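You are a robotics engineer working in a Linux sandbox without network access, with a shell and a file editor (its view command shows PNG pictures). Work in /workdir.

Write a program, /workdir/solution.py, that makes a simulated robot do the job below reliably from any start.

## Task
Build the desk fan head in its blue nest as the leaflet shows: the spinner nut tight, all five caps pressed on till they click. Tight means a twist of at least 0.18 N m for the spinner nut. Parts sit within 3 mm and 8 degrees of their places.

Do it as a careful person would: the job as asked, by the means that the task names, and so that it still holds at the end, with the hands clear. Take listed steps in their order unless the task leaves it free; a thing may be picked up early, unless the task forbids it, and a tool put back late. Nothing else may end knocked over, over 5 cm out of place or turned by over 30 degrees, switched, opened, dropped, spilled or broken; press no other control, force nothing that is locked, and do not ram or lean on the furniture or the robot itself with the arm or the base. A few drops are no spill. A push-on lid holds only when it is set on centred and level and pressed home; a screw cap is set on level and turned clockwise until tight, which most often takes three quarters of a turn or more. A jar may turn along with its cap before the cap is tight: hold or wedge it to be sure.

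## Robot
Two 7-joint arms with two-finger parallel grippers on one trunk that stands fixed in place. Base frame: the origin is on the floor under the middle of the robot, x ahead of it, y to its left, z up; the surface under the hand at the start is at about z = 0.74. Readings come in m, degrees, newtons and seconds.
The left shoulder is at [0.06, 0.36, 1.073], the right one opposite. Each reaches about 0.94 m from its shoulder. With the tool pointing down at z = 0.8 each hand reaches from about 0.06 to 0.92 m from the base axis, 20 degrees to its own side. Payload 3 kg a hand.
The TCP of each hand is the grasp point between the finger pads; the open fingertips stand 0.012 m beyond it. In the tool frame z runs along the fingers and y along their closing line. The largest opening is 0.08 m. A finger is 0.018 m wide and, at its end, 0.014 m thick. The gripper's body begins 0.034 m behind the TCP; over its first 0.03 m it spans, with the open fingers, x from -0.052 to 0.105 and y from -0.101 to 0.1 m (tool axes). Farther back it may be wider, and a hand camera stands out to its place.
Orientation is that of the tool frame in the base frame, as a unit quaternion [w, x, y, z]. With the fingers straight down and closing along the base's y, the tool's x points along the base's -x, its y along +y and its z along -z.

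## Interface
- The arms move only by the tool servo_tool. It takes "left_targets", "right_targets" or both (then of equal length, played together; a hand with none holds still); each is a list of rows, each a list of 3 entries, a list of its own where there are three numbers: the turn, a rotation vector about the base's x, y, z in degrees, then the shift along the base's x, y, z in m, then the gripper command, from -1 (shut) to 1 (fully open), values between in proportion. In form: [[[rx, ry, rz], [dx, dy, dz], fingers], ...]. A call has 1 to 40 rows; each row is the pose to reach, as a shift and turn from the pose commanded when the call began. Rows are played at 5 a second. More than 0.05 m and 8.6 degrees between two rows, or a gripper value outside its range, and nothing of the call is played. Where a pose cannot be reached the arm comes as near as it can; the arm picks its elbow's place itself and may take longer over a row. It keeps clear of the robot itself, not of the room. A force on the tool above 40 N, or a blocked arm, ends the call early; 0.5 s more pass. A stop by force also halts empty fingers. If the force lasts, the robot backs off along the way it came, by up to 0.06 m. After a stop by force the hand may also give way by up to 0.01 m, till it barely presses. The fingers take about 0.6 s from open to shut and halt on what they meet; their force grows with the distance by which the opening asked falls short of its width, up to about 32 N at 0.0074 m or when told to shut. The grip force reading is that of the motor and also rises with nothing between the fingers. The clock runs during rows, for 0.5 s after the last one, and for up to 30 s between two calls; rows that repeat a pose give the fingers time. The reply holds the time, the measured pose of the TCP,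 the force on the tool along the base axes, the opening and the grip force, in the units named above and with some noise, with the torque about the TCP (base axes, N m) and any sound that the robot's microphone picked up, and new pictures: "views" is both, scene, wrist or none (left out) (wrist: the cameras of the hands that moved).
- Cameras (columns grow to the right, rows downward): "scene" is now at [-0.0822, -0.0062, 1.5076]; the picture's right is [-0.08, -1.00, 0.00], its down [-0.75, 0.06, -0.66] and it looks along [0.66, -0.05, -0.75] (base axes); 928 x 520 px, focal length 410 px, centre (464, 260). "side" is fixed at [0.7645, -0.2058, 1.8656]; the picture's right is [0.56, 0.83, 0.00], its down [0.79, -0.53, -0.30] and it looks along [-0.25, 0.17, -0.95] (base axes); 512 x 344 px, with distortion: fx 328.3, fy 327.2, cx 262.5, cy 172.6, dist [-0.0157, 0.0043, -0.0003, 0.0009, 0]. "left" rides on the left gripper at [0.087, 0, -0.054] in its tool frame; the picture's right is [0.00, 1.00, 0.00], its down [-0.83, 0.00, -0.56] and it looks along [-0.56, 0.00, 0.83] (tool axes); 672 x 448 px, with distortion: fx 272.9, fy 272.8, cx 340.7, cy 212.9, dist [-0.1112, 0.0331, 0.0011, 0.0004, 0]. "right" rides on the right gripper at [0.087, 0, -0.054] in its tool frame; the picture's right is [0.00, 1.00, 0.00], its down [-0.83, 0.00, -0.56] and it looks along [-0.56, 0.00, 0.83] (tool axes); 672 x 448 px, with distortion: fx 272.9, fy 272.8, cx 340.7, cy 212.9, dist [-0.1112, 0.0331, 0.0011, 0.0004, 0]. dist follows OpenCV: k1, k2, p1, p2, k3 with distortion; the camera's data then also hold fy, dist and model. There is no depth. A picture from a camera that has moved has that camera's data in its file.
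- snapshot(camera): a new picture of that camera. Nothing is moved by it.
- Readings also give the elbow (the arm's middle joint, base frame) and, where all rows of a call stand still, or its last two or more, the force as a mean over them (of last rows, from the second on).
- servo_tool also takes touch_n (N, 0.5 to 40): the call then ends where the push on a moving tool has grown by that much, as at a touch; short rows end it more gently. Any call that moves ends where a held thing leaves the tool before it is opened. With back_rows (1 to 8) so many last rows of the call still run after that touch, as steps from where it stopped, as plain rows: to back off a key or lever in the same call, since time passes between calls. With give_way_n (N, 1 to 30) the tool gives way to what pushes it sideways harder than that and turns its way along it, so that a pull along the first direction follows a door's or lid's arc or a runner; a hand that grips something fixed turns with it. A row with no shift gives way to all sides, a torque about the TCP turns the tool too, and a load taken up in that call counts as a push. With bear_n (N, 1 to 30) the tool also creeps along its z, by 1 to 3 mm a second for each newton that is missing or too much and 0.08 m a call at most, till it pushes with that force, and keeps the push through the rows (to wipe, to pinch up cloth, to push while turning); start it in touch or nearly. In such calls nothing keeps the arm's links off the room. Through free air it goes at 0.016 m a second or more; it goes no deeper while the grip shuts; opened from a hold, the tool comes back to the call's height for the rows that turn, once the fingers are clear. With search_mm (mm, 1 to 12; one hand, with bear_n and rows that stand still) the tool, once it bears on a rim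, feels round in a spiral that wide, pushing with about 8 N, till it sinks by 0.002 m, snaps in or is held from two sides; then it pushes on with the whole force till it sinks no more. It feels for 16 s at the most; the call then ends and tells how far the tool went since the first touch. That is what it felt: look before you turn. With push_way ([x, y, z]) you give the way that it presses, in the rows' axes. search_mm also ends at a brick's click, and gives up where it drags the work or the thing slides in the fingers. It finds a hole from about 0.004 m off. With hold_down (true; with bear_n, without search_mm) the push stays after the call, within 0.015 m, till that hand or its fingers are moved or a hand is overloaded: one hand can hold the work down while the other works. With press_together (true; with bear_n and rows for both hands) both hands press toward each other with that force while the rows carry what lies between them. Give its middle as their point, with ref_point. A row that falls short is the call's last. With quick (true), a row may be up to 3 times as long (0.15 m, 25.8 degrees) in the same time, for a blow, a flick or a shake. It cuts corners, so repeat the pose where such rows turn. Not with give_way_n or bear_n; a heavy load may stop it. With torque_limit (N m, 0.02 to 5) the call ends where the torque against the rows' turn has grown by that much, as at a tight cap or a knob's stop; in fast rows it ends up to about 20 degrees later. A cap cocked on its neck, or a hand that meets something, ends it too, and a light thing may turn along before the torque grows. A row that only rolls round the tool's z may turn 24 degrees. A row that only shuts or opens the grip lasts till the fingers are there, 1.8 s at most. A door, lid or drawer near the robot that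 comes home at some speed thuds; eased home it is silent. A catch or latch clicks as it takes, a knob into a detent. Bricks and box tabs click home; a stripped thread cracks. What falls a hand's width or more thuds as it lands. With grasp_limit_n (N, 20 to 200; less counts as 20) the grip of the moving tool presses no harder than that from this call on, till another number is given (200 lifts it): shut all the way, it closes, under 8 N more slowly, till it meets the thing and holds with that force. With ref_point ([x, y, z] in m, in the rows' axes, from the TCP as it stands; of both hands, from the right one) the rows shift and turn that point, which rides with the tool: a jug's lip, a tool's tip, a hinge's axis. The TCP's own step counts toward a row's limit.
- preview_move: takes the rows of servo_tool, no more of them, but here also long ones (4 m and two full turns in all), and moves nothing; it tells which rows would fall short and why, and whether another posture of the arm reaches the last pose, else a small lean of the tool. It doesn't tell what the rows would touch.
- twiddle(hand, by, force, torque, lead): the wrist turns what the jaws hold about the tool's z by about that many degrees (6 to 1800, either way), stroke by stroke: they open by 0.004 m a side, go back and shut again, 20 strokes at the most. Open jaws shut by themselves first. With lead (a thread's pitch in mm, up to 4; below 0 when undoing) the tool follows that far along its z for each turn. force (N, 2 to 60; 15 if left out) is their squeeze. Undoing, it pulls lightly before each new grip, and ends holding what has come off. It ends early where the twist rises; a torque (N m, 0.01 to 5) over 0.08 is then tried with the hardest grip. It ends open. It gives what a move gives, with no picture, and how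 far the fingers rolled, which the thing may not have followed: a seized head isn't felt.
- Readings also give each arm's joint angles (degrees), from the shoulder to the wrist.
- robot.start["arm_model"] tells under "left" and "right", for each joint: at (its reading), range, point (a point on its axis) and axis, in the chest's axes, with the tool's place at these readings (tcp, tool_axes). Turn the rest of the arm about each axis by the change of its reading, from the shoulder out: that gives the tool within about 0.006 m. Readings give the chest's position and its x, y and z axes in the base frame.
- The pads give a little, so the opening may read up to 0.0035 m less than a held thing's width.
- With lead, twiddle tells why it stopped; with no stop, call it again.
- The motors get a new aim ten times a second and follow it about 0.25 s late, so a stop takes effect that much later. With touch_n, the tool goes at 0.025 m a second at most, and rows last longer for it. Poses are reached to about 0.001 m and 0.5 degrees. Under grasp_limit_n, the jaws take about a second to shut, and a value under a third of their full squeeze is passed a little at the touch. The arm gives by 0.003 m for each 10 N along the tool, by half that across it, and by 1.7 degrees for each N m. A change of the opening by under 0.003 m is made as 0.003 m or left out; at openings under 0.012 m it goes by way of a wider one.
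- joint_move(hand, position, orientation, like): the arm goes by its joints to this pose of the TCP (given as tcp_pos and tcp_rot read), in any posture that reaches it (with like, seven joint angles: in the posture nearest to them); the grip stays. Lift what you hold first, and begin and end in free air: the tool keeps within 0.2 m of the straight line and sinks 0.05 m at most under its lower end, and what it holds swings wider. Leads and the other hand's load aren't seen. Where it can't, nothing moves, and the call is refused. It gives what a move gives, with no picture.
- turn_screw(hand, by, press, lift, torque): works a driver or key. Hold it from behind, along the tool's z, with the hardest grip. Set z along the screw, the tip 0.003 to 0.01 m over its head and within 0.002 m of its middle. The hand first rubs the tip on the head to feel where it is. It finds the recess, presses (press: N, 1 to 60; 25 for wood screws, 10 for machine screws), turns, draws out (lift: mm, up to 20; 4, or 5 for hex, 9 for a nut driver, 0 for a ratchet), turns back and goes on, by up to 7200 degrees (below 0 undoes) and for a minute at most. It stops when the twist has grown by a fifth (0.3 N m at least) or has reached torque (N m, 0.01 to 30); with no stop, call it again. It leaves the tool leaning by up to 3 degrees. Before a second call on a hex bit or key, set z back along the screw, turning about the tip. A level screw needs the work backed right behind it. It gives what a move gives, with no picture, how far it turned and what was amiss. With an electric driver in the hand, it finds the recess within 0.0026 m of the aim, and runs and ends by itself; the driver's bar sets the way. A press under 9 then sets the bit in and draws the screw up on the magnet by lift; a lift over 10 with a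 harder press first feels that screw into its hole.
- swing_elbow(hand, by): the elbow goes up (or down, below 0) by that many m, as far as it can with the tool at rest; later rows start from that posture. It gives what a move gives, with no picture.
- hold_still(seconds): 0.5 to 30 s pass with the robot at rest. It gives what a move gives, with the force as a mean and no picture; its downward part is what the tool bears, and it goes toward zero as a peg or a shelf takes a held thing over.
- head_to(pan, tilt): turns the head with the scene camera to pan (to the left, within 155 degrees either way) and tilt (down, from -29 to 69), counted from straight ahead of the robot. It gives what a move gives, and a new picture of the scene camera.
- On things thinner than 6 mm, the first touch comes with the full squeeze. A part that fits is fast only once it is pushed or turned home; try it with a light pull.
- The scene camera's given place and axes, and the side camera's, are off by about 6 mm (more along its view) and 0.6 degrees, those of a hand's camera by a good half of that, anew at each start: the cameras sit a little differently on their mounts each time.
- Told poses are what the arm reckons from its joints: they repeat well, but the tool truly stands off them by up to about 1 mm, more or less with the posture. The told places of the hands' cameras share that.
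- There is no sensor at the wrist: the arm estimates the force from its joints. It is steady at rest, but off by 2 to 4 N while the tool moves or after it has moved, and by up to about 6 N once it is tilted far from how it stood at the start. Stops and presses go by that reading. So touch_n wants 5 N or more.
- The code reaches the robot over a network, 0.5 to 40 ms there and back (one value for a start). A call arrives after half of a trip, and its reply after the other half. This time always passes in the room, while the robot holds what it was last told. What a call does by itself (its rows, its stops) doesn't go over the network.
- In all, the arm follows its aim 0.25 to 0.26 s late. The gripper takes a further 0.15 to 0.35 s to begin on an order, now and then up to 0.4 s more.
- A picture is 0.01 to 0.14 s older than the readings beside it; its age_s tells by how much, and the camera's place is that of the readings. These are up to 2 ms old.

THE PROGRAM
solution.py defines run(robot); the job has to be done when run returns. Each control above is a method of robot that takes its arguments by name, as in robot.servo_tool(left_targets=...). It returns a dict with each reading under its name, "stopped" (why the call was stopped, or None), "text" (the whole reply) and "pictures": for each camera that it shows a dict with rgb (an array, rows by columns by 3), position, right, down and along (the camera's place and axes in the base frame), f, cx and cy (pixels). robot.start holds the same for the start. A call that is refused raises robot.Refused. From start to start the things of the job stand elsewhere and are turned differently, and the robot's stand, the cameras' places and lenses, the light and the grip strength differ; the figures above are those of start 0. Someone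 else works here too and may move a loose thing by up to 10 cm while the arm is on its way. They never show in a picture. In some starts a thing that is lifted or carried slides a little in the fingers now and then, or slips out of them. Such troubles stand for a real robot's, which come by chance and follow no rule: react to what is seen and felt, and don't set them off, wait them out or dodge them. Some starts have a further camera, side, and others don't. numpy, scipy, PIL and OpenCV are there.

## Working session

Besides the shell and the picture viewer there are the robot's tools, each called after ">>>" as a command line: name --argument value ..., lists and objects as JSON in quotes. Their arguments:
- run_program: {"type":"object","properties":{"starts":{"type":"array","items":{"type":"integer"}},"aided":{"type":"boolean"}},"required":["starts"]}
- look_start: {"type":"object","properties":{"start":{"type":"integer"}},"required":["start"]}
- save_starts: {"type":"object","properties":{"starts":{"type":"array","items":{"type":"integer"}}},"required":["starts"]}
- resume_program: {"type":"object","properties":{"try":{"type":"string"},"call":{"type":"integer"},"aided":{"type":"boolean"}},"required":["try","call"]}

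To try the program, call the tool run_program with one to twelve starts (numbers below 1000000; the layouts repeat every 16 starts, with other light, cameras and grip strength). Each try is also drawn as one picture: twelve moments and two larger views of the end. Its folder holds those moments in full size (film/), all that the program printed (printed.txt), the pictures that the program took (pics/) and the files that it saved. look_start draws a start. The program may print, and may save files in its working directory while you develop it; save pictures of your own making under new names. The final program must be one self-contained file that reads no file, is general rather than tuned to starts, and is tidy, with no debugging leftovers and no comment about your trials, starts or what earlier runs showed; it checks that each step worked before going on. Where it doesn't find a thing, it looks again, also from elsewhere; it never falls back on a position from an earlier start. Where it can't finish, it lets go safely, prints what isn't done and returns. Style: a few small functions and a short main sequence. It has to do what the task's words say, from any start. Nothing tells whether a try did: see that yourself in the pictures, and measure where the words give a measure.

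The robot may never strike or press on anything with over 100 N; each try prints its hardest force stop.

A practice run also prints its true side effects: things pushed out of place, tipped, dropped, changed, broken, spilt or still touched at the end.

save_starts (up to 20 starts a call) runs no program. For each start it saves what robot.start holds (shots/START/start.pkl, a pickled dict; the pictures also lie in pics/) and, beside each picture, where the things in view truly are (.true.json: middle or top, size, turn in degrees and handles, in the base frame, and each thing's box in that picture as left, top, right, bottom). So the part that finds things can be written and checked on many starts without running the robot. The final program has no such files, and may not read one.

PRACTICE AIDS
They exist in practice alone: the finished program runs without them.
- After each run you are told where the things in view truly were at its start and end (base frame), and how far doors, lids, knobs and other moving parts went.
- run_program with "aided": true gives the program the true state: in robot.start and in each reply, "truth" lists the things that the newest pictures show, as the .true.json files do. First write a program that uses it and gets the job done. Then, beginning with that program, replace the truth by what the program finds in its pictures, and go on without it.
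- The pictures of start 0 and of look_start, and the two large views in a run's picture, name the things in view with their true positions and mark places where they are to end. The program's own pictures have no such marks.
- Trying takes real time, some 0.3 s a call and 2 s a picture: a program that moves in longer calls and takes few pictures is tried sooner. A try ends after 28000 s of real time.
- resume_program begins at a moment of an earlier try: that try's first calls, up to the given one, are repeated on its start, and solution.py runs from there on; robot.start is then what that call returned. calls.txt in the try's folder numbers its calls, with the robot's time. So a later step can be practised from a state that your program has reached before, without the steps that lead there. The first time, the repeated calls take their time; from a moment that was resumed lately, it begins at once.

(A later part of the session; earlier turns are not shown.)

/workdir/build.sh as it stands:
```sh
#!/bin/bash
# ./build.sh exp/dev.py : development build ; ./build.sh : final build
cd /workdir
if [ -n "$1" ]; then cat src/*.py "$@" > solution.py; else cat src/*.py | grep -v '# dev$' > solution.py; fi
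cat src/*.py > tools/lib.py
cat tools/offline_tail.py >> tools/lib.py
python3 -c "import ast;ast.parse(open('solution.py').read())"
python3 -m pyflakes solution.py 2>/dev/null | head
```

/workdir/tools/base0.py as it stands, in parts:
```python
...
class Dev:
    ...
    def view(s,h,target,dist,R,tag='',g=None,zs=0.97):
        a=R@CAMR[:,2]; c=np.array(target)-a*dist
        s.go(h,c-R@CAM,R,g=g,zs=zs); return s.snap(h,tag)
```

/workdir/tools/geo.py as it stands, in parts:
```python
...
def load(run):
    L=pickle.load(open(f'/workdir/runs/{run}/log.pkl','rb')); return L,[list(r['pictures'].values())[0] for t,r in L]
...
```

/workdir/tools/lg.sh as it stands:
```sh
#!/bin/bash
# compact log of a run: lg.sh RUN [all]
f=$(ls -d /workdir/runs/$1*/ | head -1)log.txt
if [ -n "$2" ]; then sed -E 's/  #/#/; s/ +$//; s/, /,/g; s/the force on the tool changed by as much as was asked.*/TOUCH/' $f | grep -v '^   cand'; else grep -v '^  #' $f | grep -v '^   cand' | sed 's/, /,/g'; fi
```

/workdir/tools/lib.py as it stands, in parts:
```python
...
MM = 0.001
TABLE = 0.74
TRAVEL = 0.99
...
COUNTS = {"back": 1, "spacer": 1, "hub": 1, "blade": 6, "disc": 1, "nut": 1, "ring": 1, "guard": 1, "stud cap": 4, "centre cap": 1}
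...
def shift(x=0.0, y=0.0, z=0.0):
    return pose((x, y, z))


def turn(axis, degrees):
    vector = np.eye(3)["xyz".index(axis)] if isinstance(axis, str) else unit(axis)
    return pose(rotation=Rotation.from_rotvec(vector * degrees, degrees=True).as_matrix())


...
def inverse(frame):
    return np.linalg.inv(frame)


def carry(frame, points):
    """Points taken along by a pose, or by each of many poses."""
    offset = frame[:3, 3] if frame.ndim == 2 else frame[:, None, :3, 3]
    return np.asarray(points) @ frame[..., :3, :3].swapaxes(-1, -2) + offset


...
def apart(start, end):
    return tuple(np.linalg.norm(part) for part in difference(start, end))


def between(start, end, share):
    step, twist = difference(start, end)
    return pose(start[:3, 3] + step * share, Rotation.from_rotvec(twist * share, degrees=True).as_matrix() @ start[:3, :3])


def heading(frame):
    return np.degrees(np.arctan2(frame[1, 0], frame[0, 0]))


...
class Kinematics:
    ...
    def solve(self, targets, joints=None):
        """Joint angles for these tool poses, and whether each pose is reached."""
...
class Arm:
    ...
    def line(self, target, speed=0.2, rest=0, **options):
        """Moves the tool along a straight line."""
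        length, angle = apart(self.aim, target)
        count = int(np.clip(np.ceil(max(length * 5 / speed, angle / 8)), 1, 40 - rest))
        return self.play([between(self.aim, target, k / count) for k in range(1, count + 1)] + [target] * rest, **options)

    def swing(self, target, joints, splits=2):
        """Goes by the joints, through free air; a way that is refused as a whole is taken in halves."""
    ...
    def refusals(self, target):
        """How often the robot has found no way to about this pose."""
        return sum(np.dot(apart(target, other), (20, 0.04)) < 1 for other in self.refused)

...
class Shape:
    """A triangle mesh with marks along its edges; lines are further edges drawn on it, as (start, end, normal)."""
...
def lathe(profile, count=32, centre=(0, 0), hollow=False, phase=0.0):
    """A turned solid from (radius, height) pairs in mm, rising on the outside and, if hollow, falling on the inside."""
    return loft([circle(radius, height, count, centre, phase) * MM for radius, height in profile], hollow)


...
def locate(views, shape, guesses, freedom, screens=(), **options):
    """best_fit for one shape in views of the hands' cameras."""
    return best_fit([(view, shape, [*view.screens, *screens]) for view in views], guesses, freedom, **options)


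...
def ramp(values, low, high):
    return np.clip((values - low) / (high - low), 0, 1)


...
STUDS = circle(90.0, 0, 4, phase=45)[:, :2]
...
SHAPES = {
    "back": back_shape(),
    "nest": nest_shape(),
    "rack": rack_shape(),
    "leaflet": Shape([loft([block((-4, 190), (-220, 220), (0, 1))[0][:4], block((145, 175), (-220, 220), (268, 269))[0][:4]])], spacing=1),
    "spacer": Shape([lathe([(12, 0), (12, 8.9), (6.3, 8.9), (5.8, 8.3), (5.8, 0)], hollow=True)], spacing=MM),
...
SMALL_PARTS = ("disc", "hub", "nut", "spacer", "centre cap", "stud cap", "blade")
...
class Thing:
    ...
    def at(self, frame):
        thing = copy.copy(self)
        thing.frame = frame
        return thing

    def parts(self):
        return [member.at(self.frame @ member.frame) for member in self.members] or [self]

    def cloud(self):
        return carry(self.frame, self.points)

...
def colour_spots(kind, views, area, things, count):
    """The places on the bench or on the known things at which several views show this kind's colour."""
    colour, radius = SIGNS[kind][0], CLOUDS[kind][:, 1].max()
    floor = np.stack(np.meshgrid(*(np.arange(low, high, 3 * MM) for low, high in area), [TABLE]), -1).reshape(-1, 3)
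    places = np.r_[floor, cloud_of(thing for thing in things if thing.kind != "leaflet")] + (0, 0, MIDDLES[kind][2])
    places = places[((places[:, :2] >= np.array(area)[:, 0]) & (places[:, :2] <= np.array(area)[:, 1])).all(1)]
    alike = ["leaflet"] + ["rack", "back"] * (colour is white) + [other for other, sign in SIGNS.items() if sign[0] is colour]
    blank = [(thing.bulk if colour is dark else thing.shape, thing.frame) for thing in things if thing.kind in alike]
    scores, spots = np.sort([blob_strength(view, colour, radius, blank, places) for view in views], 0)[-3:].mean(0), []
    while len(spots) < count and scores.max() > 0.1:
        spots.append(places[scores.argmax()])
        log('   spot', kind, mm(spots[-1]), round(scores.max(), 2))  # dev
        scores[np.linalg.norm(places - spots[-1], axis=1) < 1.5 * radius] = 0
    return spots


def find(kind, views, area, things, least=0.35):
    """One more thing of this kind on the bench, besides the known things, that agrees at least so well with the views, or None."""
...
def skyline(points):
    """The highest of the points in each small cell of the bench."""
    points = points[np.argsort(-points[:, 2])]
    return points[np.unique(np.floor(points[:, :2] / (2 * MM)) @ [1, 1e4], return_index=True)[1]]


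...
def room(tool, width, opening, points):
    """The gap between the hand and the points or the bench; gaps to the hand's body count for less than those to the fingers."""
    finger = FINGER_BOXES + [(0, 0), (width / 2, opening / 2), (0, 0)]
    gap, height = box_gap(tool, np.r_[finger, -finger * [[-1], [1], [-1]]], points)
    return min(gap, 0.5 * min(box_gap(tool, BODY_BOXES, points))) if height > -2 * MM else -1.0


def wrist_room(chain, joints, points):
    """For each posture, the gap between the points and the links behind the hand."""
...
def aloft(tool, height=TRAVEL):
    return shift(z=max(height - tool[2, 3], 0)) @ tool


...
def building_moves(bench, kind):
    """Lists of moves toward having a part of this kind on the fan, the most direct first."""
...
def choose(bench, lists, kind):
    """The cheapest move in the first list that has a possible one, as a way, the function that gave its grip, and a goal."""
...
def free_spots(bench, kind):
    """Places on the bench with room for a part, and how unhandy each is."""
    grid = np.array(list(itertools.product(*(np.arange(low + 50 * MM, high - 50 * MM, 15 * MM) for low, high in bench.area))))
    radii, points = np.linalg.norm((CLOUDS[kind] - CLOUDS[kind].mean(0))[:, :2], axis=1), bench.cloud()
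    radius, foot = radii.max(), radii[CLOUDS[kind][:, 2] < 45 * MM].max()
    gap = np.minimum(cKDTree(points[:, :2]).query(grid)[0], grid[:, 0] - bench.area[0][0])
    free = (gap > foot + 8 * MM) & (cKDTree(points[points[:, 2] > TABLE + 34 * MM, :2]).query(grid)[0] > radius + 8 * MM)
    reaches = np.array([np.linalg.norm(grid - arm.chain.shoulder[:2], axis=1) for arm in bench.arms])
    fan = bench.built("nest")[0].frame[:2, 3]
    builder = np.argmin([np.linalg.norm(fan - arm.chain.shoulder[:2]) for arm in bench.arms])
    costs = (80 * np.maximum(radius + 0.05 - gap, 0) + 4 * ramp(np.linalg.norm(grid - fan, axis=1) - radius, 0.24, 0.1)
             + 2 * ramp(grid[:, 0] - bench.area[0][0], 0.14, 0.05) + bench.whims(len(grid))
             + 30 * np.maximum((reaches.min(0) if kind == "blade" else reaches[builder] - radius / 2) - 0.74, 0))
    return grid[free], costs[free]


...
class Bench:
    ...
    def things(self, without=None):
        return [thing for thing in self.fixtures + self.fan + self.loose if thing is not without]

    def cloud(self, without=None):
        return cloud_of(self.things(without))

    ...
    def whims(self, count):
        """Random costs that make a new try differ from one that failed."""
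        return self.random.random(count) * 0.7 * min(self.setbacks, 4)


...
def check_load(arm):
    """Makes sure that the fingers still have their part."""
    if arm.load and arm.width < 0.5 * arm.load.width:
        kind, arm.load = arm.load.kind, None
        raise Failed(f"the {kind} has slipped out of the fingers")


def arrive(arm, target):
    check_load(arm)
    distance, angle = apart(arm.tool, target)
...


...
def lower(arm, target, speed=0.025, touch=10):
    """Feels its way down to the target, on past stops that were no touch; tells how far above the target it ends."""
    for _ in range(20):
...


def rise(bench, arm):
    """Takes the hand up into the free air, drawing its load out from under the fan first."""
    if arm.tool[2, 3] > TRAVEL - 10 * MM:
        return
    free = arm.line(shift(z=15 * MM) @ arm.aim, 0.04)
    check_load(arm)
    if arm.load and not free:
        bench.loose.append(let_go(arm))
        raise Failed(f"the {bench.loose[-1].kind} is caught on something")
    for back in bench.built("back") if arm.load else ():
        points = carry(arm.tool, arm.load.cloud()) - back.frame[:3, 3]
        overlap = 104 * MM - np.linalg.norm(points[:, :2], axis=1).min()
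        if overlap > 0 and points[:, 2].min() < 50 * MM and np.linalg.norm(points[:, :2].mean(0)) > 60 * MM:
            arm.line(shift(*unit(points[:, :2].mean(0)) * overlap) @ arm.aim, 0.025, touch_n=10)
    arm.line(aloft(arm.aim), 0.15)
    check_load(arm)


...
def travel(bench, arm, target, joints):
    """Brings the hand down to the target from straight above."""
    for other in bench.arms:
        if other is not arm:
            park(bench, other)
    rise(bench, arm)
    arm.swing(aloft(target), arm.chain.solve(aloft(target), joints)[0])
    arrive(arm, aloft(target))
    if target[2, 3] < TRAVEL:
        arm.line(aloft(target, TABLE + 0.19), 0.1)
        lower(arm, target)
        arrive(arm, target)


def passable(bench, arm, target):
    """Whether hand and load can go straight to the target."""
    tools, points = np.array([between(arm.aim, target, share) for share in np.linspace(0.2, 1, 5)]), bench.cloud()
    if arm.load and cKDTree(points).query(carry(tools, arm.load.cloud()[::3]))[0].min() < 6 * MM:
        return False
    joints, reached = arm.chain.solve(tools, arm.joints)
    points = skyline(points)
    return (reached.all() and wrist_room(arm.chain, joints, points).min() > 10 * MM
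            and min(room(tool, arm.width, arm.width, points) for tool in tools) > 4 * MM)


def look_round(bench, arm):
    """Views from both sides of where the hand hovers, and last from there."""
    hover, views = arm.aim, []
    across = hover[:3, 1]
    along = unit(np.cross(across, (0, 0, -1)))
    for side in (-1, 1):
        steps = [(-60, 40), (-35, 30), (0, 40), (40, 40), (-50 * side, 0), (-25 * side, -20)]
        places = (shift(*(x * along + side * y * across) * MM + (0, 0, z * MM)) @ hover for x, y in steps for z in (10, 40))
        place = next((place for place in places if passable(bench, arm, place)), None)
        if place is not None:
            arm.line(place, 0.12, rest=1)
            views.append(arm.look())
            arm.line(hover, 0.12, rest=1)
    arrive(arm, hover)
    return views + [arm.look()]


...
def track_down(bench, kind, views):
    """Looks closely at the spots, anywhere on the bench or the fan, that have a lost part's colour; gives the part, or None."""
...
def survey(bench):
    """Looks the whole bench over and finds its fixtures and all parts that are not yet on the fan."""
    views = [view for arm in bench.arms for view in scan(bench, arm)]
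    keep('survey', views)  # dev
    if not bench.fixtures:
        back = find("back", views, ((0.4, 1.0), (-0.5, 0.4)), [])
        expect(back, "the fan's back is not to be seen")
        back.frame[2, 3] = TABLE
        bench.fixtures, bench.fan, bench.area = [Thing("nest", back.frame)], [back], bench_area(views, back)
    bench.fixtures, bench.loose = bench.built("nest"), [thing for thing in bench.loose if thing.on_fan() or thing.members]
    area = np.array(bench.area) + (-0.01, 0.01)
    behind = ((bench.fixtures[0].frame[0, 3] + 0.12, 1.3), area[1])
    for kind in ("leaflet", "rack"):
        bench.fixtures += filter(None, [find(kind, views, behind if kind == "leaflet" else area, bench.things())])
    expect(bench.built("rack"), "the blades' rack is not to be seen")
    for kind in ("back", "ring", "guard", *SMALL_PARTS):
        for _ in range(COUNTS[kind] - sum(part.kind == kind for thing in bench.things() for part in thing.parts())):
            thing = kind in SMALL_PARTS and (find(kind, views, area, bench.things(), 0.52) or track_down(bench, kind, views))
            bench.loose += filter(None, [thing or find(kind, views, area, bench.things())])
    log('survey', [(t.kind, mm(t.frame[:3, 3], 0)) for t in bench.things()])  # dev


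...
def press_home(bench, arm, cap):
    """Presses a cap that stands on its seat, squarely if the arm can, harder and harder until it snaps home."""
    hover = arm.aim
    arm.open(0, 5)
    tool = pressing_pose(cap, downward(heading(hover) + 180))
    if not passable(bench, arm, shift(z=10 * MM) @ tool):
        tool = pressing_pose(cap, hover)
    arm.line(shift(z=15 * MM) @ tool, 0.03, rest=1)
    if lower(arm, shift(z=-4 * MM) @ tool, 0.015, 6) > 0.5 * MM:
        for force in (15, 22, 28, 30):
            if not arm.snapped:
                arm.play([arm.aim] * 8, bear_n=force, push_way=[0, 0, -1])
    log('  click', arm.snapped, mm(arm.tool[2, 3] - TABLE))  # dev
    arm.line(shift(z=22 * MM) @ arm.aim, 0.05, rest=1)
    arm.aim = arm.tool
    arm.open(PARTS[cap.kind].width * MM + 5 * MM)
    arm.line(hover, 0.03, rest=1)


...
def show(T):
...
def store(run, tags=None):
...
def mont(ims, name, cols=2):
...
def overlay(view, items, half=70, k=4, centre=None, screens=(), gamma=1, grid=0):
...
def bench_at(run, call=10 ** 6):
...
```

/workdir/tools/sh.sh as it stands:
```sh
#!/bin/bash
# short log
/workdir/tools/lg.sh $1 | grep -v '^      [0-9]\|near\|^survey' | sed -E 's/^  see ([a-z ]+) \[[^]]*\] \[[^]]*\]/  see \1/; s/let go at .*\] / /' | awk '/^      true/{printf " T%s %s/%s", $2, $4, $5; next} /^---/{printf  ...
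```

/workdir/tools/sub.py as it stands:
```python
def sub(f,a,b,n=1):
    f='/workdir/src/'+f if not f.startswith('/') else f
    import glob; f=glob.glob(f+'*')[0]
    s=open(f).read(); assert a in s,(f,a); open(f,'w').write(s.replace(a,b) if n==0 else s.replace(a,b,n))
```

```bash
cd /workdir && cp -r src tmp/src_051 && cd tools && python3 - <<'EOF'
from sub import sub
sub('80', '''def rise(bench, arm):
''','''def passable(bench, arm, start, end, joints):
    """Whether hand and load can go straight from one pose, which these joints are near to, to another."""
    count = int(max(5, apart(start, end)[0] / (10 * MM)))
    tools, points = np.array([between(start, end, share) for share in np.linspace(0, 1, count + 1)[1:]]), bench.cloud()
    if arm.load and cKDTree(points).query(carry(tools, arm.load.cloud()[::3]))[0].min() < 6 * MM:
        return False
    joints, reached = arm.chain.solve(tools, joints)
    points = skyline(points)
    return (reached.all() and wrist_room(arm.chain, joints, points).min() > 10 * MM
            and min(room(tool, arm.width, arm.width, points) for tool in tools) > 4 * MM)


def way_inward(bench, arm, tool, joints):
    """The poses by which a load that is near the bench's edge is taken further in, low enough not to bounce off if it falls."""
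    low, high = np.array(bench.area).T
    step = np.clip(tool[:2, 3], low + 0.19, high - (0, 0.19)) - tool[:2, 3]
    for height, share in itertools.product((65, 100, 135), (1, 0.6)) if np.linalg.norm(step) > 50 * MM else ():
        start = shift(z=max(TABLE + height * MM - carry(tool, arm.load.cloud())[:, 2].min(), 0)) @ tool
        end = shift(*step * share) @ start
        if passable(bench, arm, start, end, joints) and passable(bench, arm, end, aloft(end), joints):
            return [start, end]
    return []


def rise(bench, arm):
''')
sub('80', '''    arm.line(aloft(arm.aim), 0.15)
    check_load(arm)
''','''    for tool in way_inward(bench, arm, arm.aim, arm.joints) if arm.load else ():
        arm.line(tool, 0.1)
        arrive(arm, tool)
    arm.line(aloft(arm.aim), 0.15)
    check_load(arm)
''')
sub('80', '''    """Brings the hand down to the target from straight above."""
''','''    """Brings the hand down to the target from above."""
''')
sub('80', '''    arm.swing(aloft(target), arm.chain.solve(aloft(target), joints)[0])
    arrive(arm, aloft(target))
    if target[2, 3] < TRAVEL:
        arm.line(aloft(target, TABLE + 0.19), 0.1)
        lower(arm, target)
        arrive(arm, target)


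def passable(bench, arm, target):
    """Whether hand and load can go straight to the target."""
    tools, points = np.array([between(arm.aim, target, share) for share in np.linspace(0.2, 1, 5)]), bench.cloud()
    if arm.load and cKDTree(points).query(carry(tools, arm.load.cloud()[::3]))[0].min() < 6 * MM:
        return False
    joints, reached = arm.chain.solve(tools, arm.joints)
    points = skyline(points)
    return (reached.all() and wrist_room(arm.chain, joints, points).min() > 10 * MM
            and min(room(tool, arm.width, arm.width, points) for tool in tools) > 4 * MM)
''','''    first, *others = way_inward(bench, arm, target, joints)[::-1] + [target] if arm.load else [target]
    arm.swing(aloft(first), arm.chain.solve(aloft(first), joints)[0])
    arrive(arm, aloft(first))
    if first[2, 3] < TRAVEL:
        arm.line(aloft(first, TABLE + 0.19), 0.1)
        lower(arm, first)
        arrive(arm, first)
    for tool in others:
        arm.line(tool, 0.06)
        arrive(arm, tool)
''')
sub('80', 'if passable(bench, arm, place))', 'if passable(bench, arm, hover, place, arm.joints))')
sub('85', 'passable(bench, arm, shift(z=10 * MM) @ tool)', 'passable(bench, arm, hover, shift(z=10 * MM) @ tool, arm.joints)')
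sub('70', '''    blank = [(thing.bulk if colour is dark else thing.shape, thing.frame) for thing in things if thing.kind in alike]
''','''    blank = [(part.bulk if colour is dark else part.shape, part.frame) for thing in things for part in thing.parts() if part.kind in alike]
''')
sub('76', '''             + 2 * ramp(grid[:, 0] - bench.area[0][0], 0.14, 0.05) + bench.whims(len(grid))
''','''             + 2 * ramp(np.abs(grid[..., None] - bench.area).min((1, 2)), 0.14, 0.05) + bench.whims(len(grid))
''')
sub('80', '''    for kind in ("back", "ring", "guard", *SMALL_PARTS):
''','''    for whole in (thing for thing in bench.loose if thing.members):
        whole.frame = (find("back", views, area, bench.things(without=whole)) or whole).frame
    for kind in ("back", "ring", "guard", *SMALL_PARTS):
''')
EOF
cd .. && ./build.sh exp/dev.py; grep -n "refusals\|refused" src/*
```

```text
src/20_arm.py:74:        self.robot, self.side, self.fingers, self.load, self.snapped, self.refused = robot, side, 1.0, None, False, []
src/20_arm.py:95:            raise Failed(f"the {self.side} arm refused a move: {refusal}") from refusal
src/20_arm.py:108:        """Goes by the joints, through free air; a way that is refused as a whole is taken in halves."""
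src/20_arm.py:115:                self.refused.append(target)
src/20_arm.py:122:    def refusals(self, target):
src/20_arm.py:124:        return sum(np.dot(apart(target, other), (20, 0.04)) < 1 for other in self.refused)
src/76_plan.py:31:        costs[some] += arm.chain.strain(joints[some]) + 0.3 * arm.chain.strain(posture) + [5 * arm.refusals(aloft(tool)) for tool in tools[some]]
```

```bash
cd /workdir/tools && python3 - <<'EOF'
from sub import sub
sub('80', '''    first, *others = way_inward(bench, arm, target, joints)[::-1] + [target] if arm.load else [target]
    arm.swing(aloft(first), arm.chain.solve(aloft(first), joints)[0])
    arrive(arm, aloft(first))
    if first[2, 3] < TRAVEL:
        arm.line(aloft(first, TABLE + 0.19), 0.1)
        lower(arm, first)
        arrive(arm, first)
    for tool in others:
        arm.line(tool, 0.06)
        arrive(arm, tool)
''','''    outer, inner = way_inward(bench, arm, target, joints) or (target, target)
    arm.swing(aloft(inner), arm.chain.solve(aloft(inner), joints)[0])
    arrive(arm, aloft(inner))
    if inner[2, 3] < TRAVEL:
        arm.line(aloft(inner, TABLE + 0.19), 0.1)
        lower(arm, inner)
        arrive(arm, inner)
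    if inner is not target:
        arm.line(outer, 0.06)
        arrive(arm, outer)
        lower(arm, target)
        arrive(arm, target)
''')
sub('80', '''    for tool in way_inward(bench, arm, arm.aim, arm.joints) if arm.load else ():
''','''    for tool in way_inward(bench, arm, arm.aim, arm.joints):
''')
sub('80', '''    low, high = np.array(bench.area).T
''','''    if not arm.load:
        return []
    low, high = np.array(bench.area).T
''')
sub('80', '''passable(bench, arm, end, aloft(end), joints):''','''passable(bench, arm, end, aloft(end), joints) and not arm.refusals(aloft(end)):''')
sub('80', '''    for whole in (thing for thing in bench.loose if thing.members):
        whole.frame = (find("back", views, area, bench.things(without=whole)) or whole).frame
    for kind in ("back", "ring", "guard", *SMALL_PARTS):
        for _ in range(COUNTS[kind] - sum(part.kind == kind for thing in bench.things() for part in thing.parts())):
            thing = kind in SMALL_PARTS and (find(kind, views, area, bench.things(), 0.52) or track_down(bench, kind, views))
            bench.loose += filter(None, [thing or find(kind, views, area, bench.things())])
''','''    find_missing(bench, ("back", "ring", "guard"), views, area)
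    for whole in (thing for thing in bench.loose if thing.members):
        whole.frame = (find("back", views, area, bench.things(without=whole)) or whole).frame
    find_missing(bench, SMALL_PARTS, views, area)
''')
sub('80', '''def survey(bench):
''','''def find_missing(bench, kinds, views, area):
    """Adds those parts of these kinds to the loose ones that are not yet accounted for."""
    for kind in kinds:
        for _ in range(COUNTS[kind] - sum(part.kind == kind for thing in bench.things() for part in thing.parts())):
            thing = kind in SMALL_PARTS and (find(kind, views, area, bench.things(), 0.52) or track_down(bench, kind, views))
            bench.loose += filter(None, [thing or find(kind, views, area, bench.things())])


def survey(bench):
''')
EOF
cd .. && ./build.sh exp/dev.py; cat > tmp/t1.py <<'EOF'
import sys; sys.path.insert(0,'/workdir/tools')
from lib import *
for run in ('051_start59','051_start58'):
    S=store(run,['survey'])
    for _,views in S[1:][::3 if '59' in run else 1]:
        b=bench_at(run,views[0].call); oth=[t for t in b.things() if t.kind in('nest','rack','leaflet','ring','guard')]
        t=find('back',views,np.array(b.area),oth)
        print('==',run,views[0].call,t and show(t.frame),[show(t.frame) for t in b.things() if t.kind=='back'])
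EOF
python3 tmp/t1.py | grep -v cand
```

```text
== 051_start59 211 None ['[554.1,-119.9,739.5] [0.0,-0.0,-0.0]']
== 051_start59 681 None ['[554.1,-119.9,739.5] [0.0,-0.0,-0.0]']
== 051_start59 847 None ['[554.7,-119.6,741.1] [-0.5,-0.0,-0.0]']
== 051_start59 926 None ['[554.7,-119.6,741.1] [-0.5,-0.0,-0.0]']
== 051_start59 1112 [528.8,272.4,735.6] [-14.9,-0.0,0.0] ['[554.9,402.0,731.7] [0.6,-0.2,-0.0]']
== 051_start59 1217 [529.3,272.1,734.4] [-13.7,-0.0,0.0] ['[525.9,268.3,732.4] [-1.3,-0.2,0.1]']
== 051_start58 63 None ['[655.1,-70.0,740.0] [-0.2,-0.0,-0.0]']
== 051_start58 210 [585.5,-624.9,735.6] [-0.1,-0.0,0.0] ['[585.1,-625.2,731.9] [-0.2,-0.1,-0.0]']
== 051_start58 729 None ['[654.9,-70.5,739.8] [-0.3,0.0,-0.0]']
== 051_start58 964 None ['[654.9,-70.5,740.0] [-0.3,-0.0,-0.0]']
```

```bash
cd /workdir; tools/sh.sh 051_start58 | cut -c1-230 | sed -n '22,42p'; tools/sh.sh 051_start56 | cut -c1-200 | grep -A14 'centre cap has slipped';  tools/sh.sh 051_start58 | cut -c1-200 | grep -A7 'ring has slipped'
```

```text
FAILED the spacer is not where it was put
 spot spacer [643.1,-507.0,745.0] 0.39
 spot spacer [517.1,-372.0,745.0] 0.26
 spot spacer [595.1,249.0,745.0] 0.23
 spot spacer [642.1,-493.0,745.0] 0.29
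 tracked spacer [638.2,-492.3,751.8] [58.9,86.9,88.9] 0.98 3 T[-0.3,-0.5,0.2] 90/90
#240 |TAKE back right 0.1 setting nest lean -0.0
 see back 0.76 0.89 3 [585.1,-625.5,731.9] [-0.2,-0.1,-0.0] | shut 7.3 [5.2,9.7]
 load back [0.2,-0.1,0.1] [-0.0,-0.2,-0.1] 0.72 w 7.3 tcp [0.1,-0.1,100.3] [-75.0,0.2,180.0]
 load back [-0.0,0.0,-0.1] [-0.0,-0.0,0.0] 0.74 w 7.3 tcp [0.1,-0.1,100.4] [-75.0,0.2,180.0]
 base nest [-0.6,-0.8,-0.2] [0.1,0.0,-0.0] 0.8 3 0.0 | sink 0.3 [0.4,0.2]
 seated back [0.6,-0.1,0.2] [-0.4,-0.1,-0.1] 0.9
#279 |TAKE spacer right 3.7 any None lean -36.0
 see spacer 0.79 0.96 3 [637.3,-491.9,752.4] [141.7,83.3,171.7] T[-0.2,-0.3,1.2] 90/97 | shut 22.6 [9.6,34.0] |PUT lean 30.0 | short 0.0 T[0.5,-0.1,-0.4] 0/0
 lies [647.5,-493.9,740.0] [-0.0,-0.0,0.0] 0.86 1.0
#313 |TAKE spacer right 0.4 setting back lean 0.0
 see spacer 0.79 0.81 3 [647.9,-494.4,739.9] [-0.0,-0.0,0.0] T[0.1,0.4,-0.3] 0/0 | shut 22.5 [21.5,26.0]
 load spacer [0.5,0.0,0.5] [-0.0,0.9,0.1] 0.76 w 22.5 tcp [-0.5,-0.0,13.0] [179.7,0.9,-179.9] T[-0.3,0.0,0.2] 0/1
 load spacer [0.2,0.0,-0.1] [0.0,-0.3,0.0] 0.71 w 22.5 tcp [-0.6,-0.0,13.2] [179.7,0.6,-179.9] T[-0.6,-0.2,-0.0] 1/0
 base back [0.4,0.1,-0.2] [-0.3,0.0,0.0] 0.82 3 0.5 | sink -1.9 [0.4,0.2]
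 seated spacer [-0.6,-0.1,-0.0] [0.1,-1.1,-0.2] 0.92 T[0.7,-0.6,-0.4] 0/1
FAILED the centre cap has slipped out of the fingers
#1097 |TAKE centre cap right 0.6 setting guard lean -0.0
 see centre cap 0.94 0.97 3 [562.3,-279.3,739.9] [-0.0,-0.0,0.0] | shut 33.1 [31.5,36.0]
 load centre cap [0.1,0.1,0.6] [-0.0,-2.1,0.1] 0.87 w 33.1 tcp [0.2,-0.1,14.0] [180.0,-2.1,180.0]
 load centre cap [-0.3,-0.0,0.2] [-0.0,0.1,0.0] 0.82 w 33.1 tcp [0.5,-0.0,13.8] [180.0,-2.0,-180.0]
 base guard [-1.4,-1.3,-0.1] [0.1,-0.0,0.0] 0.63 3 0.8 | sink 1.3 [-0.1,0.2]
 seated centre cap [0.5,-0.2,2.0] [0.1,-0.2,-0.2] 0.96 | click True 159.9
 seated centre cap [0.3,0.2,0.6] [0.1,-0.1,-0.1] 0.94
cpu 143 calls 1150 t 1993
FAILED the ring has slipped out of the fingers
#983 |TAKE ring left 0.1 setting back lean 0.0
 see ring 0.82 0.91 3 [730.1,207.8,740.4] [4.9,-0.0,-0.0] T[-0.1,0.2,-0.5] 0/0 | shut 3.3 [1.5,6.0]
 load ring [-0.6,2.6,-0.4] [-1.7,-0.1,-0.1] 0.72 w 3.3 tcp [78.5,25.4,32.2] [-70.5,-0.0,179.8] T[-0.0,0.7,-0.4] 0/0
 load ring [0.1,0.3,-0.5] [-0.4,-0.3,0.1] 0.81 w 3.3 tcp [78.3,25.8,32.3] [-70.1,-0.0,179.4] T[-0.0,-0.1,0.2] 0/0
 base back [-0.0,0.4,-0.1] [1.3,-0.0,-0.0] 0.84 3 0.0 | sink -1.4 [0.1,0.1]
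 seated ring [0.1,0.0,0.1] [-0.0,-0.0,-0.1] 0.79 T[-0.2,-0.2,-0.5] 0/0
#1019 |TAKE guard right 0.0 setting back lean 0.0
```

```bash
cd /workdir; cat src/50_fit.py; cat src/52_search.py | head -40
```

```text
# ---------------------------------------------------------------- fitting shapes to pictures

def edge_marks(view, shape, frame, screens=()):
    """The shape's visible marks in this view, with their pixels, outward directions and whether they are outline."""
    eye = view.camera[:3, 3]
    chosen, outline = shape.visible(carry(inverse(frame), eye))
    points = carry(frame, shape.marks[chosen])
    pixels = view.project(points)
    free = view.inside(pixels, 4)
    for screen, place in screens:
        free[free] = ~screen.hides(carry(inverse(place), eye), carry(inverse(place), points[free]))
    chosen, outline, points, pixels = chosen[free], outline[free], points[free], pixels[free]
    along = view.project(points + shape.tangents[chosen] @ frame[:3, :3].T * 0.1 * MM) - pixels
    outward = view.project(points + (shape.side_a + shape.side_b)[chosen] @ frame[:3, :3].T * 0.1 * MM) - pixels
    across = unit(along)[:, ::-1] * [1, -1]
    across *= np.where((across * outward).sum(1, keepdims=True) < 0, -1, 1)
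    scale = np.linalg.norm(along, axis=1) * np.linalg.norm(points - eye, axis=1) / (0.1 * MM * view.focal[0])
    return chosen, pixels, across, outline, shape.weights[chosen] * np.minimum(scale, 1)


def find_edges(view, pixels, across, reach, colour=None, outline=None):
    """How far along each direction the most likely edge lies, in pixels, and how clear it is (0 to 1)."""
    steps = np.arange(-reach - 2.5, reach + 2.6, 0.5)
    line = pixels[:, None] + across[:, None] * steps[:, None]
    sideways = across[:, None, ::-1] * [1, -1]
    colours = sum(sample(view.rgb, line + k * sideways) for k in (-1, 0, 1)) / 3
    slope = np.linalg.norm(colours[:, 3:] - colours[:, :-3], axis=2)
    slope = (slope[:, 1:] + slope[:, :-1]) / 2
    before, middle, after = slope[:, 1:-3], slope[:, 2:-2], slope[:, 3:-1]
    offsets = steps[4:-4] + 0.25 * (after - before) / np.maximum(2 * middle - before - after, 1e-6)
    clear = np.where((middle >= before) & (middle > after), np.clip((middle - 5) / 20, 0, 1) * (1 + middle / 150), 0)
    if colour:
        own = colour(colours)
        clear *= np.where(outline[:, None], 0.15 + 0.85 * np.clip(own[:, :-8] - own[:, 8:], 0, 1), 0.1 + 0.6 * own[:, :-8] * own[:, 8:])
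    best = (clear * np.exp(-0.5 * (steps[4:-4] / (0.7 * reach)) ** 2)).argmax(1)
    rows = np.arange(len(best))
    return np.clip(offsets[rows, best], -reach - 1, reach + 1), np.minimum(clear[rows, best], 1)


def nudge(change):
    return pose(change[:3], Rotation.from_rotvec(change[3:]).as_matrix())


def fit(sightings, guess, freedom, reaches=(6, 4, 3, 2, 2), pivot=None):
    """Refines a pose until the shape's edges lie on those in the pictures.

    sightings are (view, shape, screens) triples; freedom tells how far the guess may be off along (mm) and about (degrees)
    its own axes or those of the pivot. Returns the pose and the share of the outline that the pictures confirm.
    """
    spread = np.maximum(np.r_[np.array(freedom[:3]) * MM, np.radians(freedom[3:])], 1e-7)
    pivot = guess if pivot is None else pivot
    change, agreement, local = np.zeros(6), 0.0, inverse(pivot) @ guess
    for reach in reaches:
        found = []
        for view, shape, screens in sightings:
            chosen, pixels, across, outline, weights = edge_marks(view, shape, pivot @ nudge(change) @ local, screens)
            if len(chosen):
                offsets, clear = find_edges(view, pixels, across, reach, shape.colour, outline)
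                found.append((view, shape.marks[chosen], pixels + across * offsets[:, None], across, weights, clear, outline))
        if not found:
            return guess, 0.0
        weights, clear, outline = (np.concatenate([entry[k] for entry in found]) for k in (4, 5, 6))

        def misses(trial):
            frame = pivot @ nudge(trial) @ local
            return np.concatenate([((view.project(carry(frame, marks)) - seen) * across).sum(1) for view, marks, seen, across, *_ in found])

        miss = misses(change)
        slopes = np.stack([(misses(change + step) - miss) / 1e-6 for step in np.eye(6) * 1e-6], 1)
        step = np.zeros(6)
        for tolerance in reach * np.array([1, 0.5, 0.3, 0.3]):
            trust = weights * clear / (1 + ((miss + slopes @ step) / tolerance) ** 2) ** 2 / (0.5 * reach) ** 2
            step = -np.linalg.solve(slopes.T @ (slopes * trust[:, None]) + np.diag(spread ** -2),
                                    slopes.T @ (trust * miss) + change / spread ** 2)
        change += step
        counted = weights * np.where(outline, 1, 0.3)
        agreement = (counted * (np.abs(miss + slopes @ step) < 0.9) * (clear > 0.2)).sum() / max(counted.sum(), 1e-9)
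    return pivot @ nudge(change) @ local, agreement


def best_fit(sightings, guesses, freedom, **options):
    """fit from one guess after another until one agrees well; a later guess has to do clearly better than an earlier one."""
    best = guesses[0], -1.0
    for guess in guesses:
        frame, agreement = fit(sightings, guess, freedom, **options)
        best = (frame, agreement) if agreement > best[1] + 0.07 else best
        if agreement > 0.62:
            break
    return best


def locate(views, shape, guesses, freedom, screens=(), **options):
    """best_fit for one shape in views of the hands' cameras."""
    return best_fit([(view, shape, [*view.screens, *screens]) for view in views], guesses, freedom, **options)


def silhouette(view, shape, frame):
    """The pixels that a shape covers."""
    mask = np.zeros(view.rgb.shape[:2], np.uint8)
    corners = carry(frame, shape.triangles.reshape(-1, 3))
    ahead = ((corners - view.camera[:3, 3]) @ view.camera[:3, 2] > 10 * MM).reshape(-1, 3).all(1)
    for triangle in np.clip(view.project(corners), -2000, 3000).reshape(-1, 3, 2)[ahead]:
        cv2.fillConvexPoly(mask, np.round(triangle * 16).astype(np.int32), 1, cv2.LINE_8, 4)
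    return mask > 0


class Patch:
    """A coarse cut-out of a view round a place, on which silhouettes are scored: +1 on the colour, -1 off it."""

    def __init__(self, view, place, colour, screens=(), cell=2.2 * MM, size=64, ignore=None):
        eye = view.camera[:3, 3]
        ahead = unit(place - eye)
        right = unit(np.cross(view.camera[:3, 1], ahead))
        step = cell / np.linalg.norm(place - eye)
        axes = np.stack([right * step, np.cross(ahead, right) * step, ahead], 1)
        axes[:, 2] -= axes[:, :2].sum(1) * size / 2
        self.size, self.cell, self.matrix = size, cell, np.linalg.inv(axes) @ np.c_[np.eye(3), -eye]
        ticks = (np.arange(3 * size) + 0.5) / 3
        rays = np.stack([*np.meshgrid(ticks, ticks), np.ones((3 * size, 3 * size))], -1) @ axes.T
        pixels = view.project(eye + rays)
        known = view.inside(pixels) * (1.0 if ignore is None else 1 - sample(ignore, pixels))
        own, known = (image.reshape(size, 3, size, 3).mean((1, 3)).ravel() for image in (colour(sample(view.rgb, pixels)), known))
        self.evidence = np.float32((2 * ramp(own, 0, 0.6) - 1) * known)
        self.depth = np.full(size * size, np.inf)
        for screen, frame in screens:
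            local = rays[1::3, 1::3].reshape(-1, 3) @ frame[:3, :3]
            self.depth = np.minimum(self.depth, screen.depths(carry(inverse(frame), eye), local))

    def score(self, points, frames):
        """The balance of each pose's silhouette, in square mm."""
        x, y, z = np.float32(self.matrix @ frames).swapaxes(0, 1) @ np.float32(np.c_[points, np.ones(len(points))].T)
        cells = np.clip(y / z, 0, self.size - 1).astype(int) * self.size + np.clip(x / z, 0, self.size - 1).astype(int)
        cells[z > self.depth[cells]] = 0
        covered = np.zeros((len(frames), self.size ** 2), np.float32)
        covered[np.arange(len(frames))[:, None], cells] = 1
```

```bash
cd /workdir; cat > tmp/t1.py <<'EOF'
import sys; sys.path.insert(0,'/workdir/tools')
from lib import *
ST=Shape(SHAPES['back'].pieces[1:9],spacing=2*MM); ims=[]
for run in ('051_start59','051_start58','051_start60','045_start49','045_start53'):
    for _,kind,views,F in store(run,['load']):
        if kind!='back': continue
        t=time.time()
        R=[locate(views,ST,[F@turn('z',y)],(0.5,0.5,0.5,0.3,0.3,3)) for y in range(-44,45,4)]
        k=np.argmax([r[1] for r in R])
        print(run,views[0].call,round(heading(inverse(F)@R[k][0]),1),[int(r[1]*100) for r in R],round(time.time()-t,1))
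        if views[0].call>1050: ims.append(overlay(views[0],[(SHAPES['back'],R[k][0])],(336,224),1,(336,224)))
mont(ims,'a.png')
EOF
python3 tmp/t1.py
```

```text
051_start59 742 -0.3 [17, 14, 19, 17, 18, 15, 18, 19, 16, 17, 34, 78, 35, 22, 15, 12, 10, 10, 5, 11, 6, 11, 14] 0.3
051_start59 814 -0.1 [11, 13, 12, 13, 11, 13, 10, 11, 11, 16, 19, 72, 26, 18, 12, 10, 9, 5, 7, 10, 8, 6, 6] 0.3
051_start59 824 -0.0 [14, 11, 15, 10, 16, 13, 8, 7, 9, 17, 19, 71, 23, 18, 15, 14, 11, 11, 9, 10, 7, 10, 14] 0.3
051_start59 1000 -0.1 [15, 13, 9, 11, 11, 4, 3, 4, 7, 22, 27, 75, 29, 21, 20, 23, 21, 14, 13, 15, 17, 17, 15] 0.3
051_start59 1072 -0.5 [13, 12, 9, 8, 7, 4, 6, 5, 8, 9, 21, 79, 29, 9, 4, 4, 6, 5, 8, 11, 14, 15, 10] 0.3
051_start59 1082 -2.5 [6, 2, 4, 6, 8, 8, 15, 18, 19, 30, 73, 22, 34, 21, 14, 16, 16, 15, 12, 11, 11, 7, 7] 0.2
051_start58 155 0.1 [16, 16, 16, 15, 16, 12, 8, 9, 16, 15, 27, 71, 30, 17, 18, 16, 14, 13, 12, 17, 16, 16, 16] 0.2
051_start58 261 -0.2 [11, 8, 9, 14, 15, 16, 19, 11, 18, 9, 15, 69, 21, 24, 14, 8, 3, 4, 4, 4, 5, 9, 10] 0.2
051_start58 271 -0.1 [11, 13, 9, 9, 13, 9, 15, 15, 19, 23, 37, 71, 21, 17, 8, 9, 10, 6, 9, 7, 7, 12, 8] 0.2
051_start60 58 0.0 [18, 13, 24, 14, 16, 17, 19, 21, 15, 14, 31, 73, 32, 16, 15, 19, 16, 13, 13, 14, 19, 11, 14] 0.2
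051_start60 131 -0.0 [19, 22, 14, 15, 16, 14, 12, 18, 13, 11, 28, 66, 23, 11, 6, 7, 7, 6, 10, 16, 13, 13, 14] 0.2
051_start60 141 0.0 [13, 12, 10, 8, 4, 5, 4, 6, 8, 16, 25, 66, 24, 19, 13, 8, 9, 12, 19, 19, 11, 12, 13] 0.2
045_start49 58 -0.0 [14, 15, 16, 14, 8, 14, 15, 16, 17, 13, 32, 79, 31, 16, 18, 16, 12, 12, 8, 7, 11, 11, 10] 0.3
045_start49 128 0.0 [12, 12, 10, 10, 8, 9, 23, 19, 16, 13, 29, 75, 27, 11, 9, 14, 10, 11, 11, 10, 10, 14, 12] 0.3
045_start49 138 0.1 [10, 8, 7, 9, 7, 6, 4, 6, 9, 12, 26, 76, 30, 14, 9, 8, 8, 8, 11, 12, 13, 13, 9] 0.2
045_start53 58 0.0 [10, 14, 18, 18, 15, 11, 13, 16, 14, 17, 31, 71, 34, 18, 16, 10, 13, 14, 8, 10, 8, 9, 12] 0.2
045_start53 165 0.0 [6, 6, 3, 6, 8, 6, 5, 4, 8, 12, 22, 71, 26, 17, 10, 10, 7, 6, 8, 7, 9, 8, 6] 0.2
045_start53 175 -0.0 [11, 11, 16, 11, 5, 3, 3, 4, 9, 8, 24, 70, 29, 20, 17, 13, 13, 15, 17, 20, 15, 10, 11] 0.3
```

View /workdir/tmp/a.png

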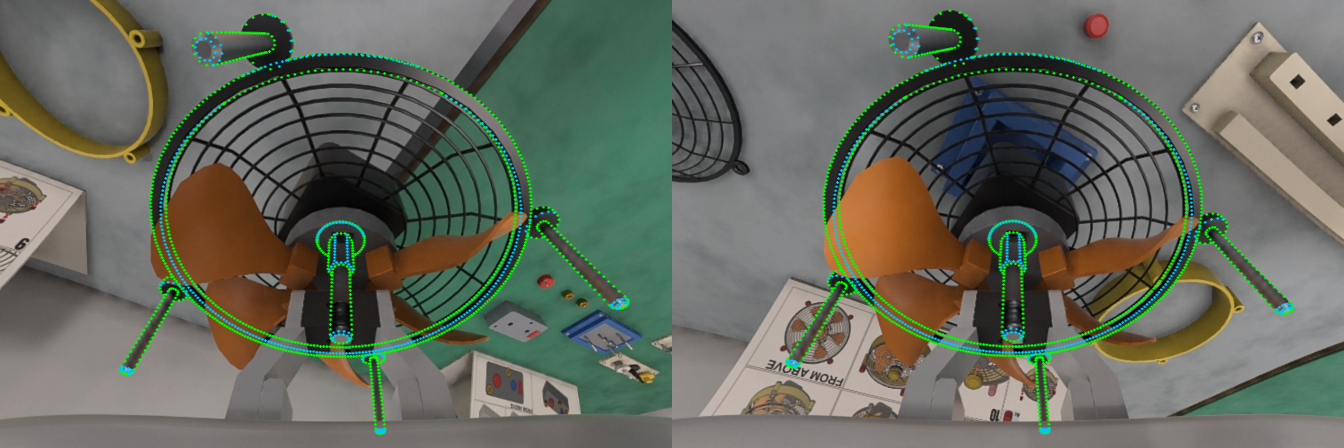

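```bash
cd /workdir/tools && python3 - <<'EOF'
from sub import sub
sub('60', '''def back_shape():
    pieces = [lathe([(84.2, 70), (84.2, 74.3), (80, 74.3), (80, 70)], 48, hollow=True)]
    for stud in STUDS:
        pieces += [lathe([(7.3, 70.7), (7.3, 74.3)], 16, stud), lathe([(2.45, 74.3), (2.45, 115.2), (1.65, 116)], 12, stud)]
    shaft = [lathe([(12, 58), (12, 58.4)], 24), lathe([(5.75, 58.4), (5.75, 78.6)], 6), lathe([(3.85, 78.6), (3.85, 110.6), (3.05, 111.4)], 12)]
    return Shape(pieces + shaft, spacing=2 * MM)
''','''def studs_shape():
    pieces = []
    for stud in STUDS:
        pieces += [lathe([(7.3, 70.7), (7.3, 74.3)], 16, stud), lathe([(2.45, 74.3), (2.45, 115.2), (1.65, 116)], 12, stud)]
    return Shape(pieces, spacing=2 * MM)


def back_shape():
    rim = lathe([(84.2, 70), (84.2, 74.3), (80, 74.3), (80, 70)], 48, hollow=True)
    shaft = [lathe([(12, 58), (12, 58.4)], 24), lathe([(5.75, 58.4), (5.75, 78.6)], 6), lathe([(3.85, 78.6), (3.85, 110.6), (3.05, 111.4)], 12)]
    return Shape([rim, *studs_shape().pieces, *shaft], spacing=2 * MM)
''')
sub('85', '''pivot=view.tool, reaches=(5, 3, 2, 2))
''','''pivot=view.tool, reaches=(5, 3, 2, 2))
    if arm.load.kind == "back":
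        turned = [frame @ turn("z", yaw) for yaw in sorted(range(-45, 45, 3), key=abs)]
        frame, agreement = locate([view], studs_shape(), turned, (0.3, 0.3, 0.3, 0.1, 0.1, 3))
''')
EOF
cd .. && ./build.sh exp/dev.py; grep -n "fit_load" src/*; python3 - <<'EOF'
import sys; sys.path.insert(0,'/workdir/tools')
from lib import *
b=bench_at('051_start59',520)
w,g,goal=choose(b,building_moves(b,'blade'),'blade'); a=w.arm; T=w.frame@w.grip.tool
a.load=w.thing.at(inverse(T)@w.frame); b.loose.remove(w.thing); a.width=0.0115
t=time.time(); print([show(x) for x in way_inward(b,a,shift(z=.015)@T,w.joints)], time.time()-t)
EOF
```

```text
src/85_handle.py:5:def fit_load(arm, view, guesses, freedom=(1, 0.3, 0.7, 0.5, 2, 0.5)):
src/85_handle.py:33:    fit_load(arm, view, inverse(view.tool) @ frames[np.argsort(-scores)[:5]], (3, 0.3, 1, 0.7, 4, 0.7))
src/85_handle.py:113:        fit_load(arm, arm.look(), slides(arm))
src/85_handle.py:155:    fit_load(arm, views[-1], slides(arm))
['[408.4,14.9,832.2] [179.8,-1.7,179.6]', '[519.7,14.9,832.2] [179.8,-1.7,179.6]'] 0.11566567420959473
```

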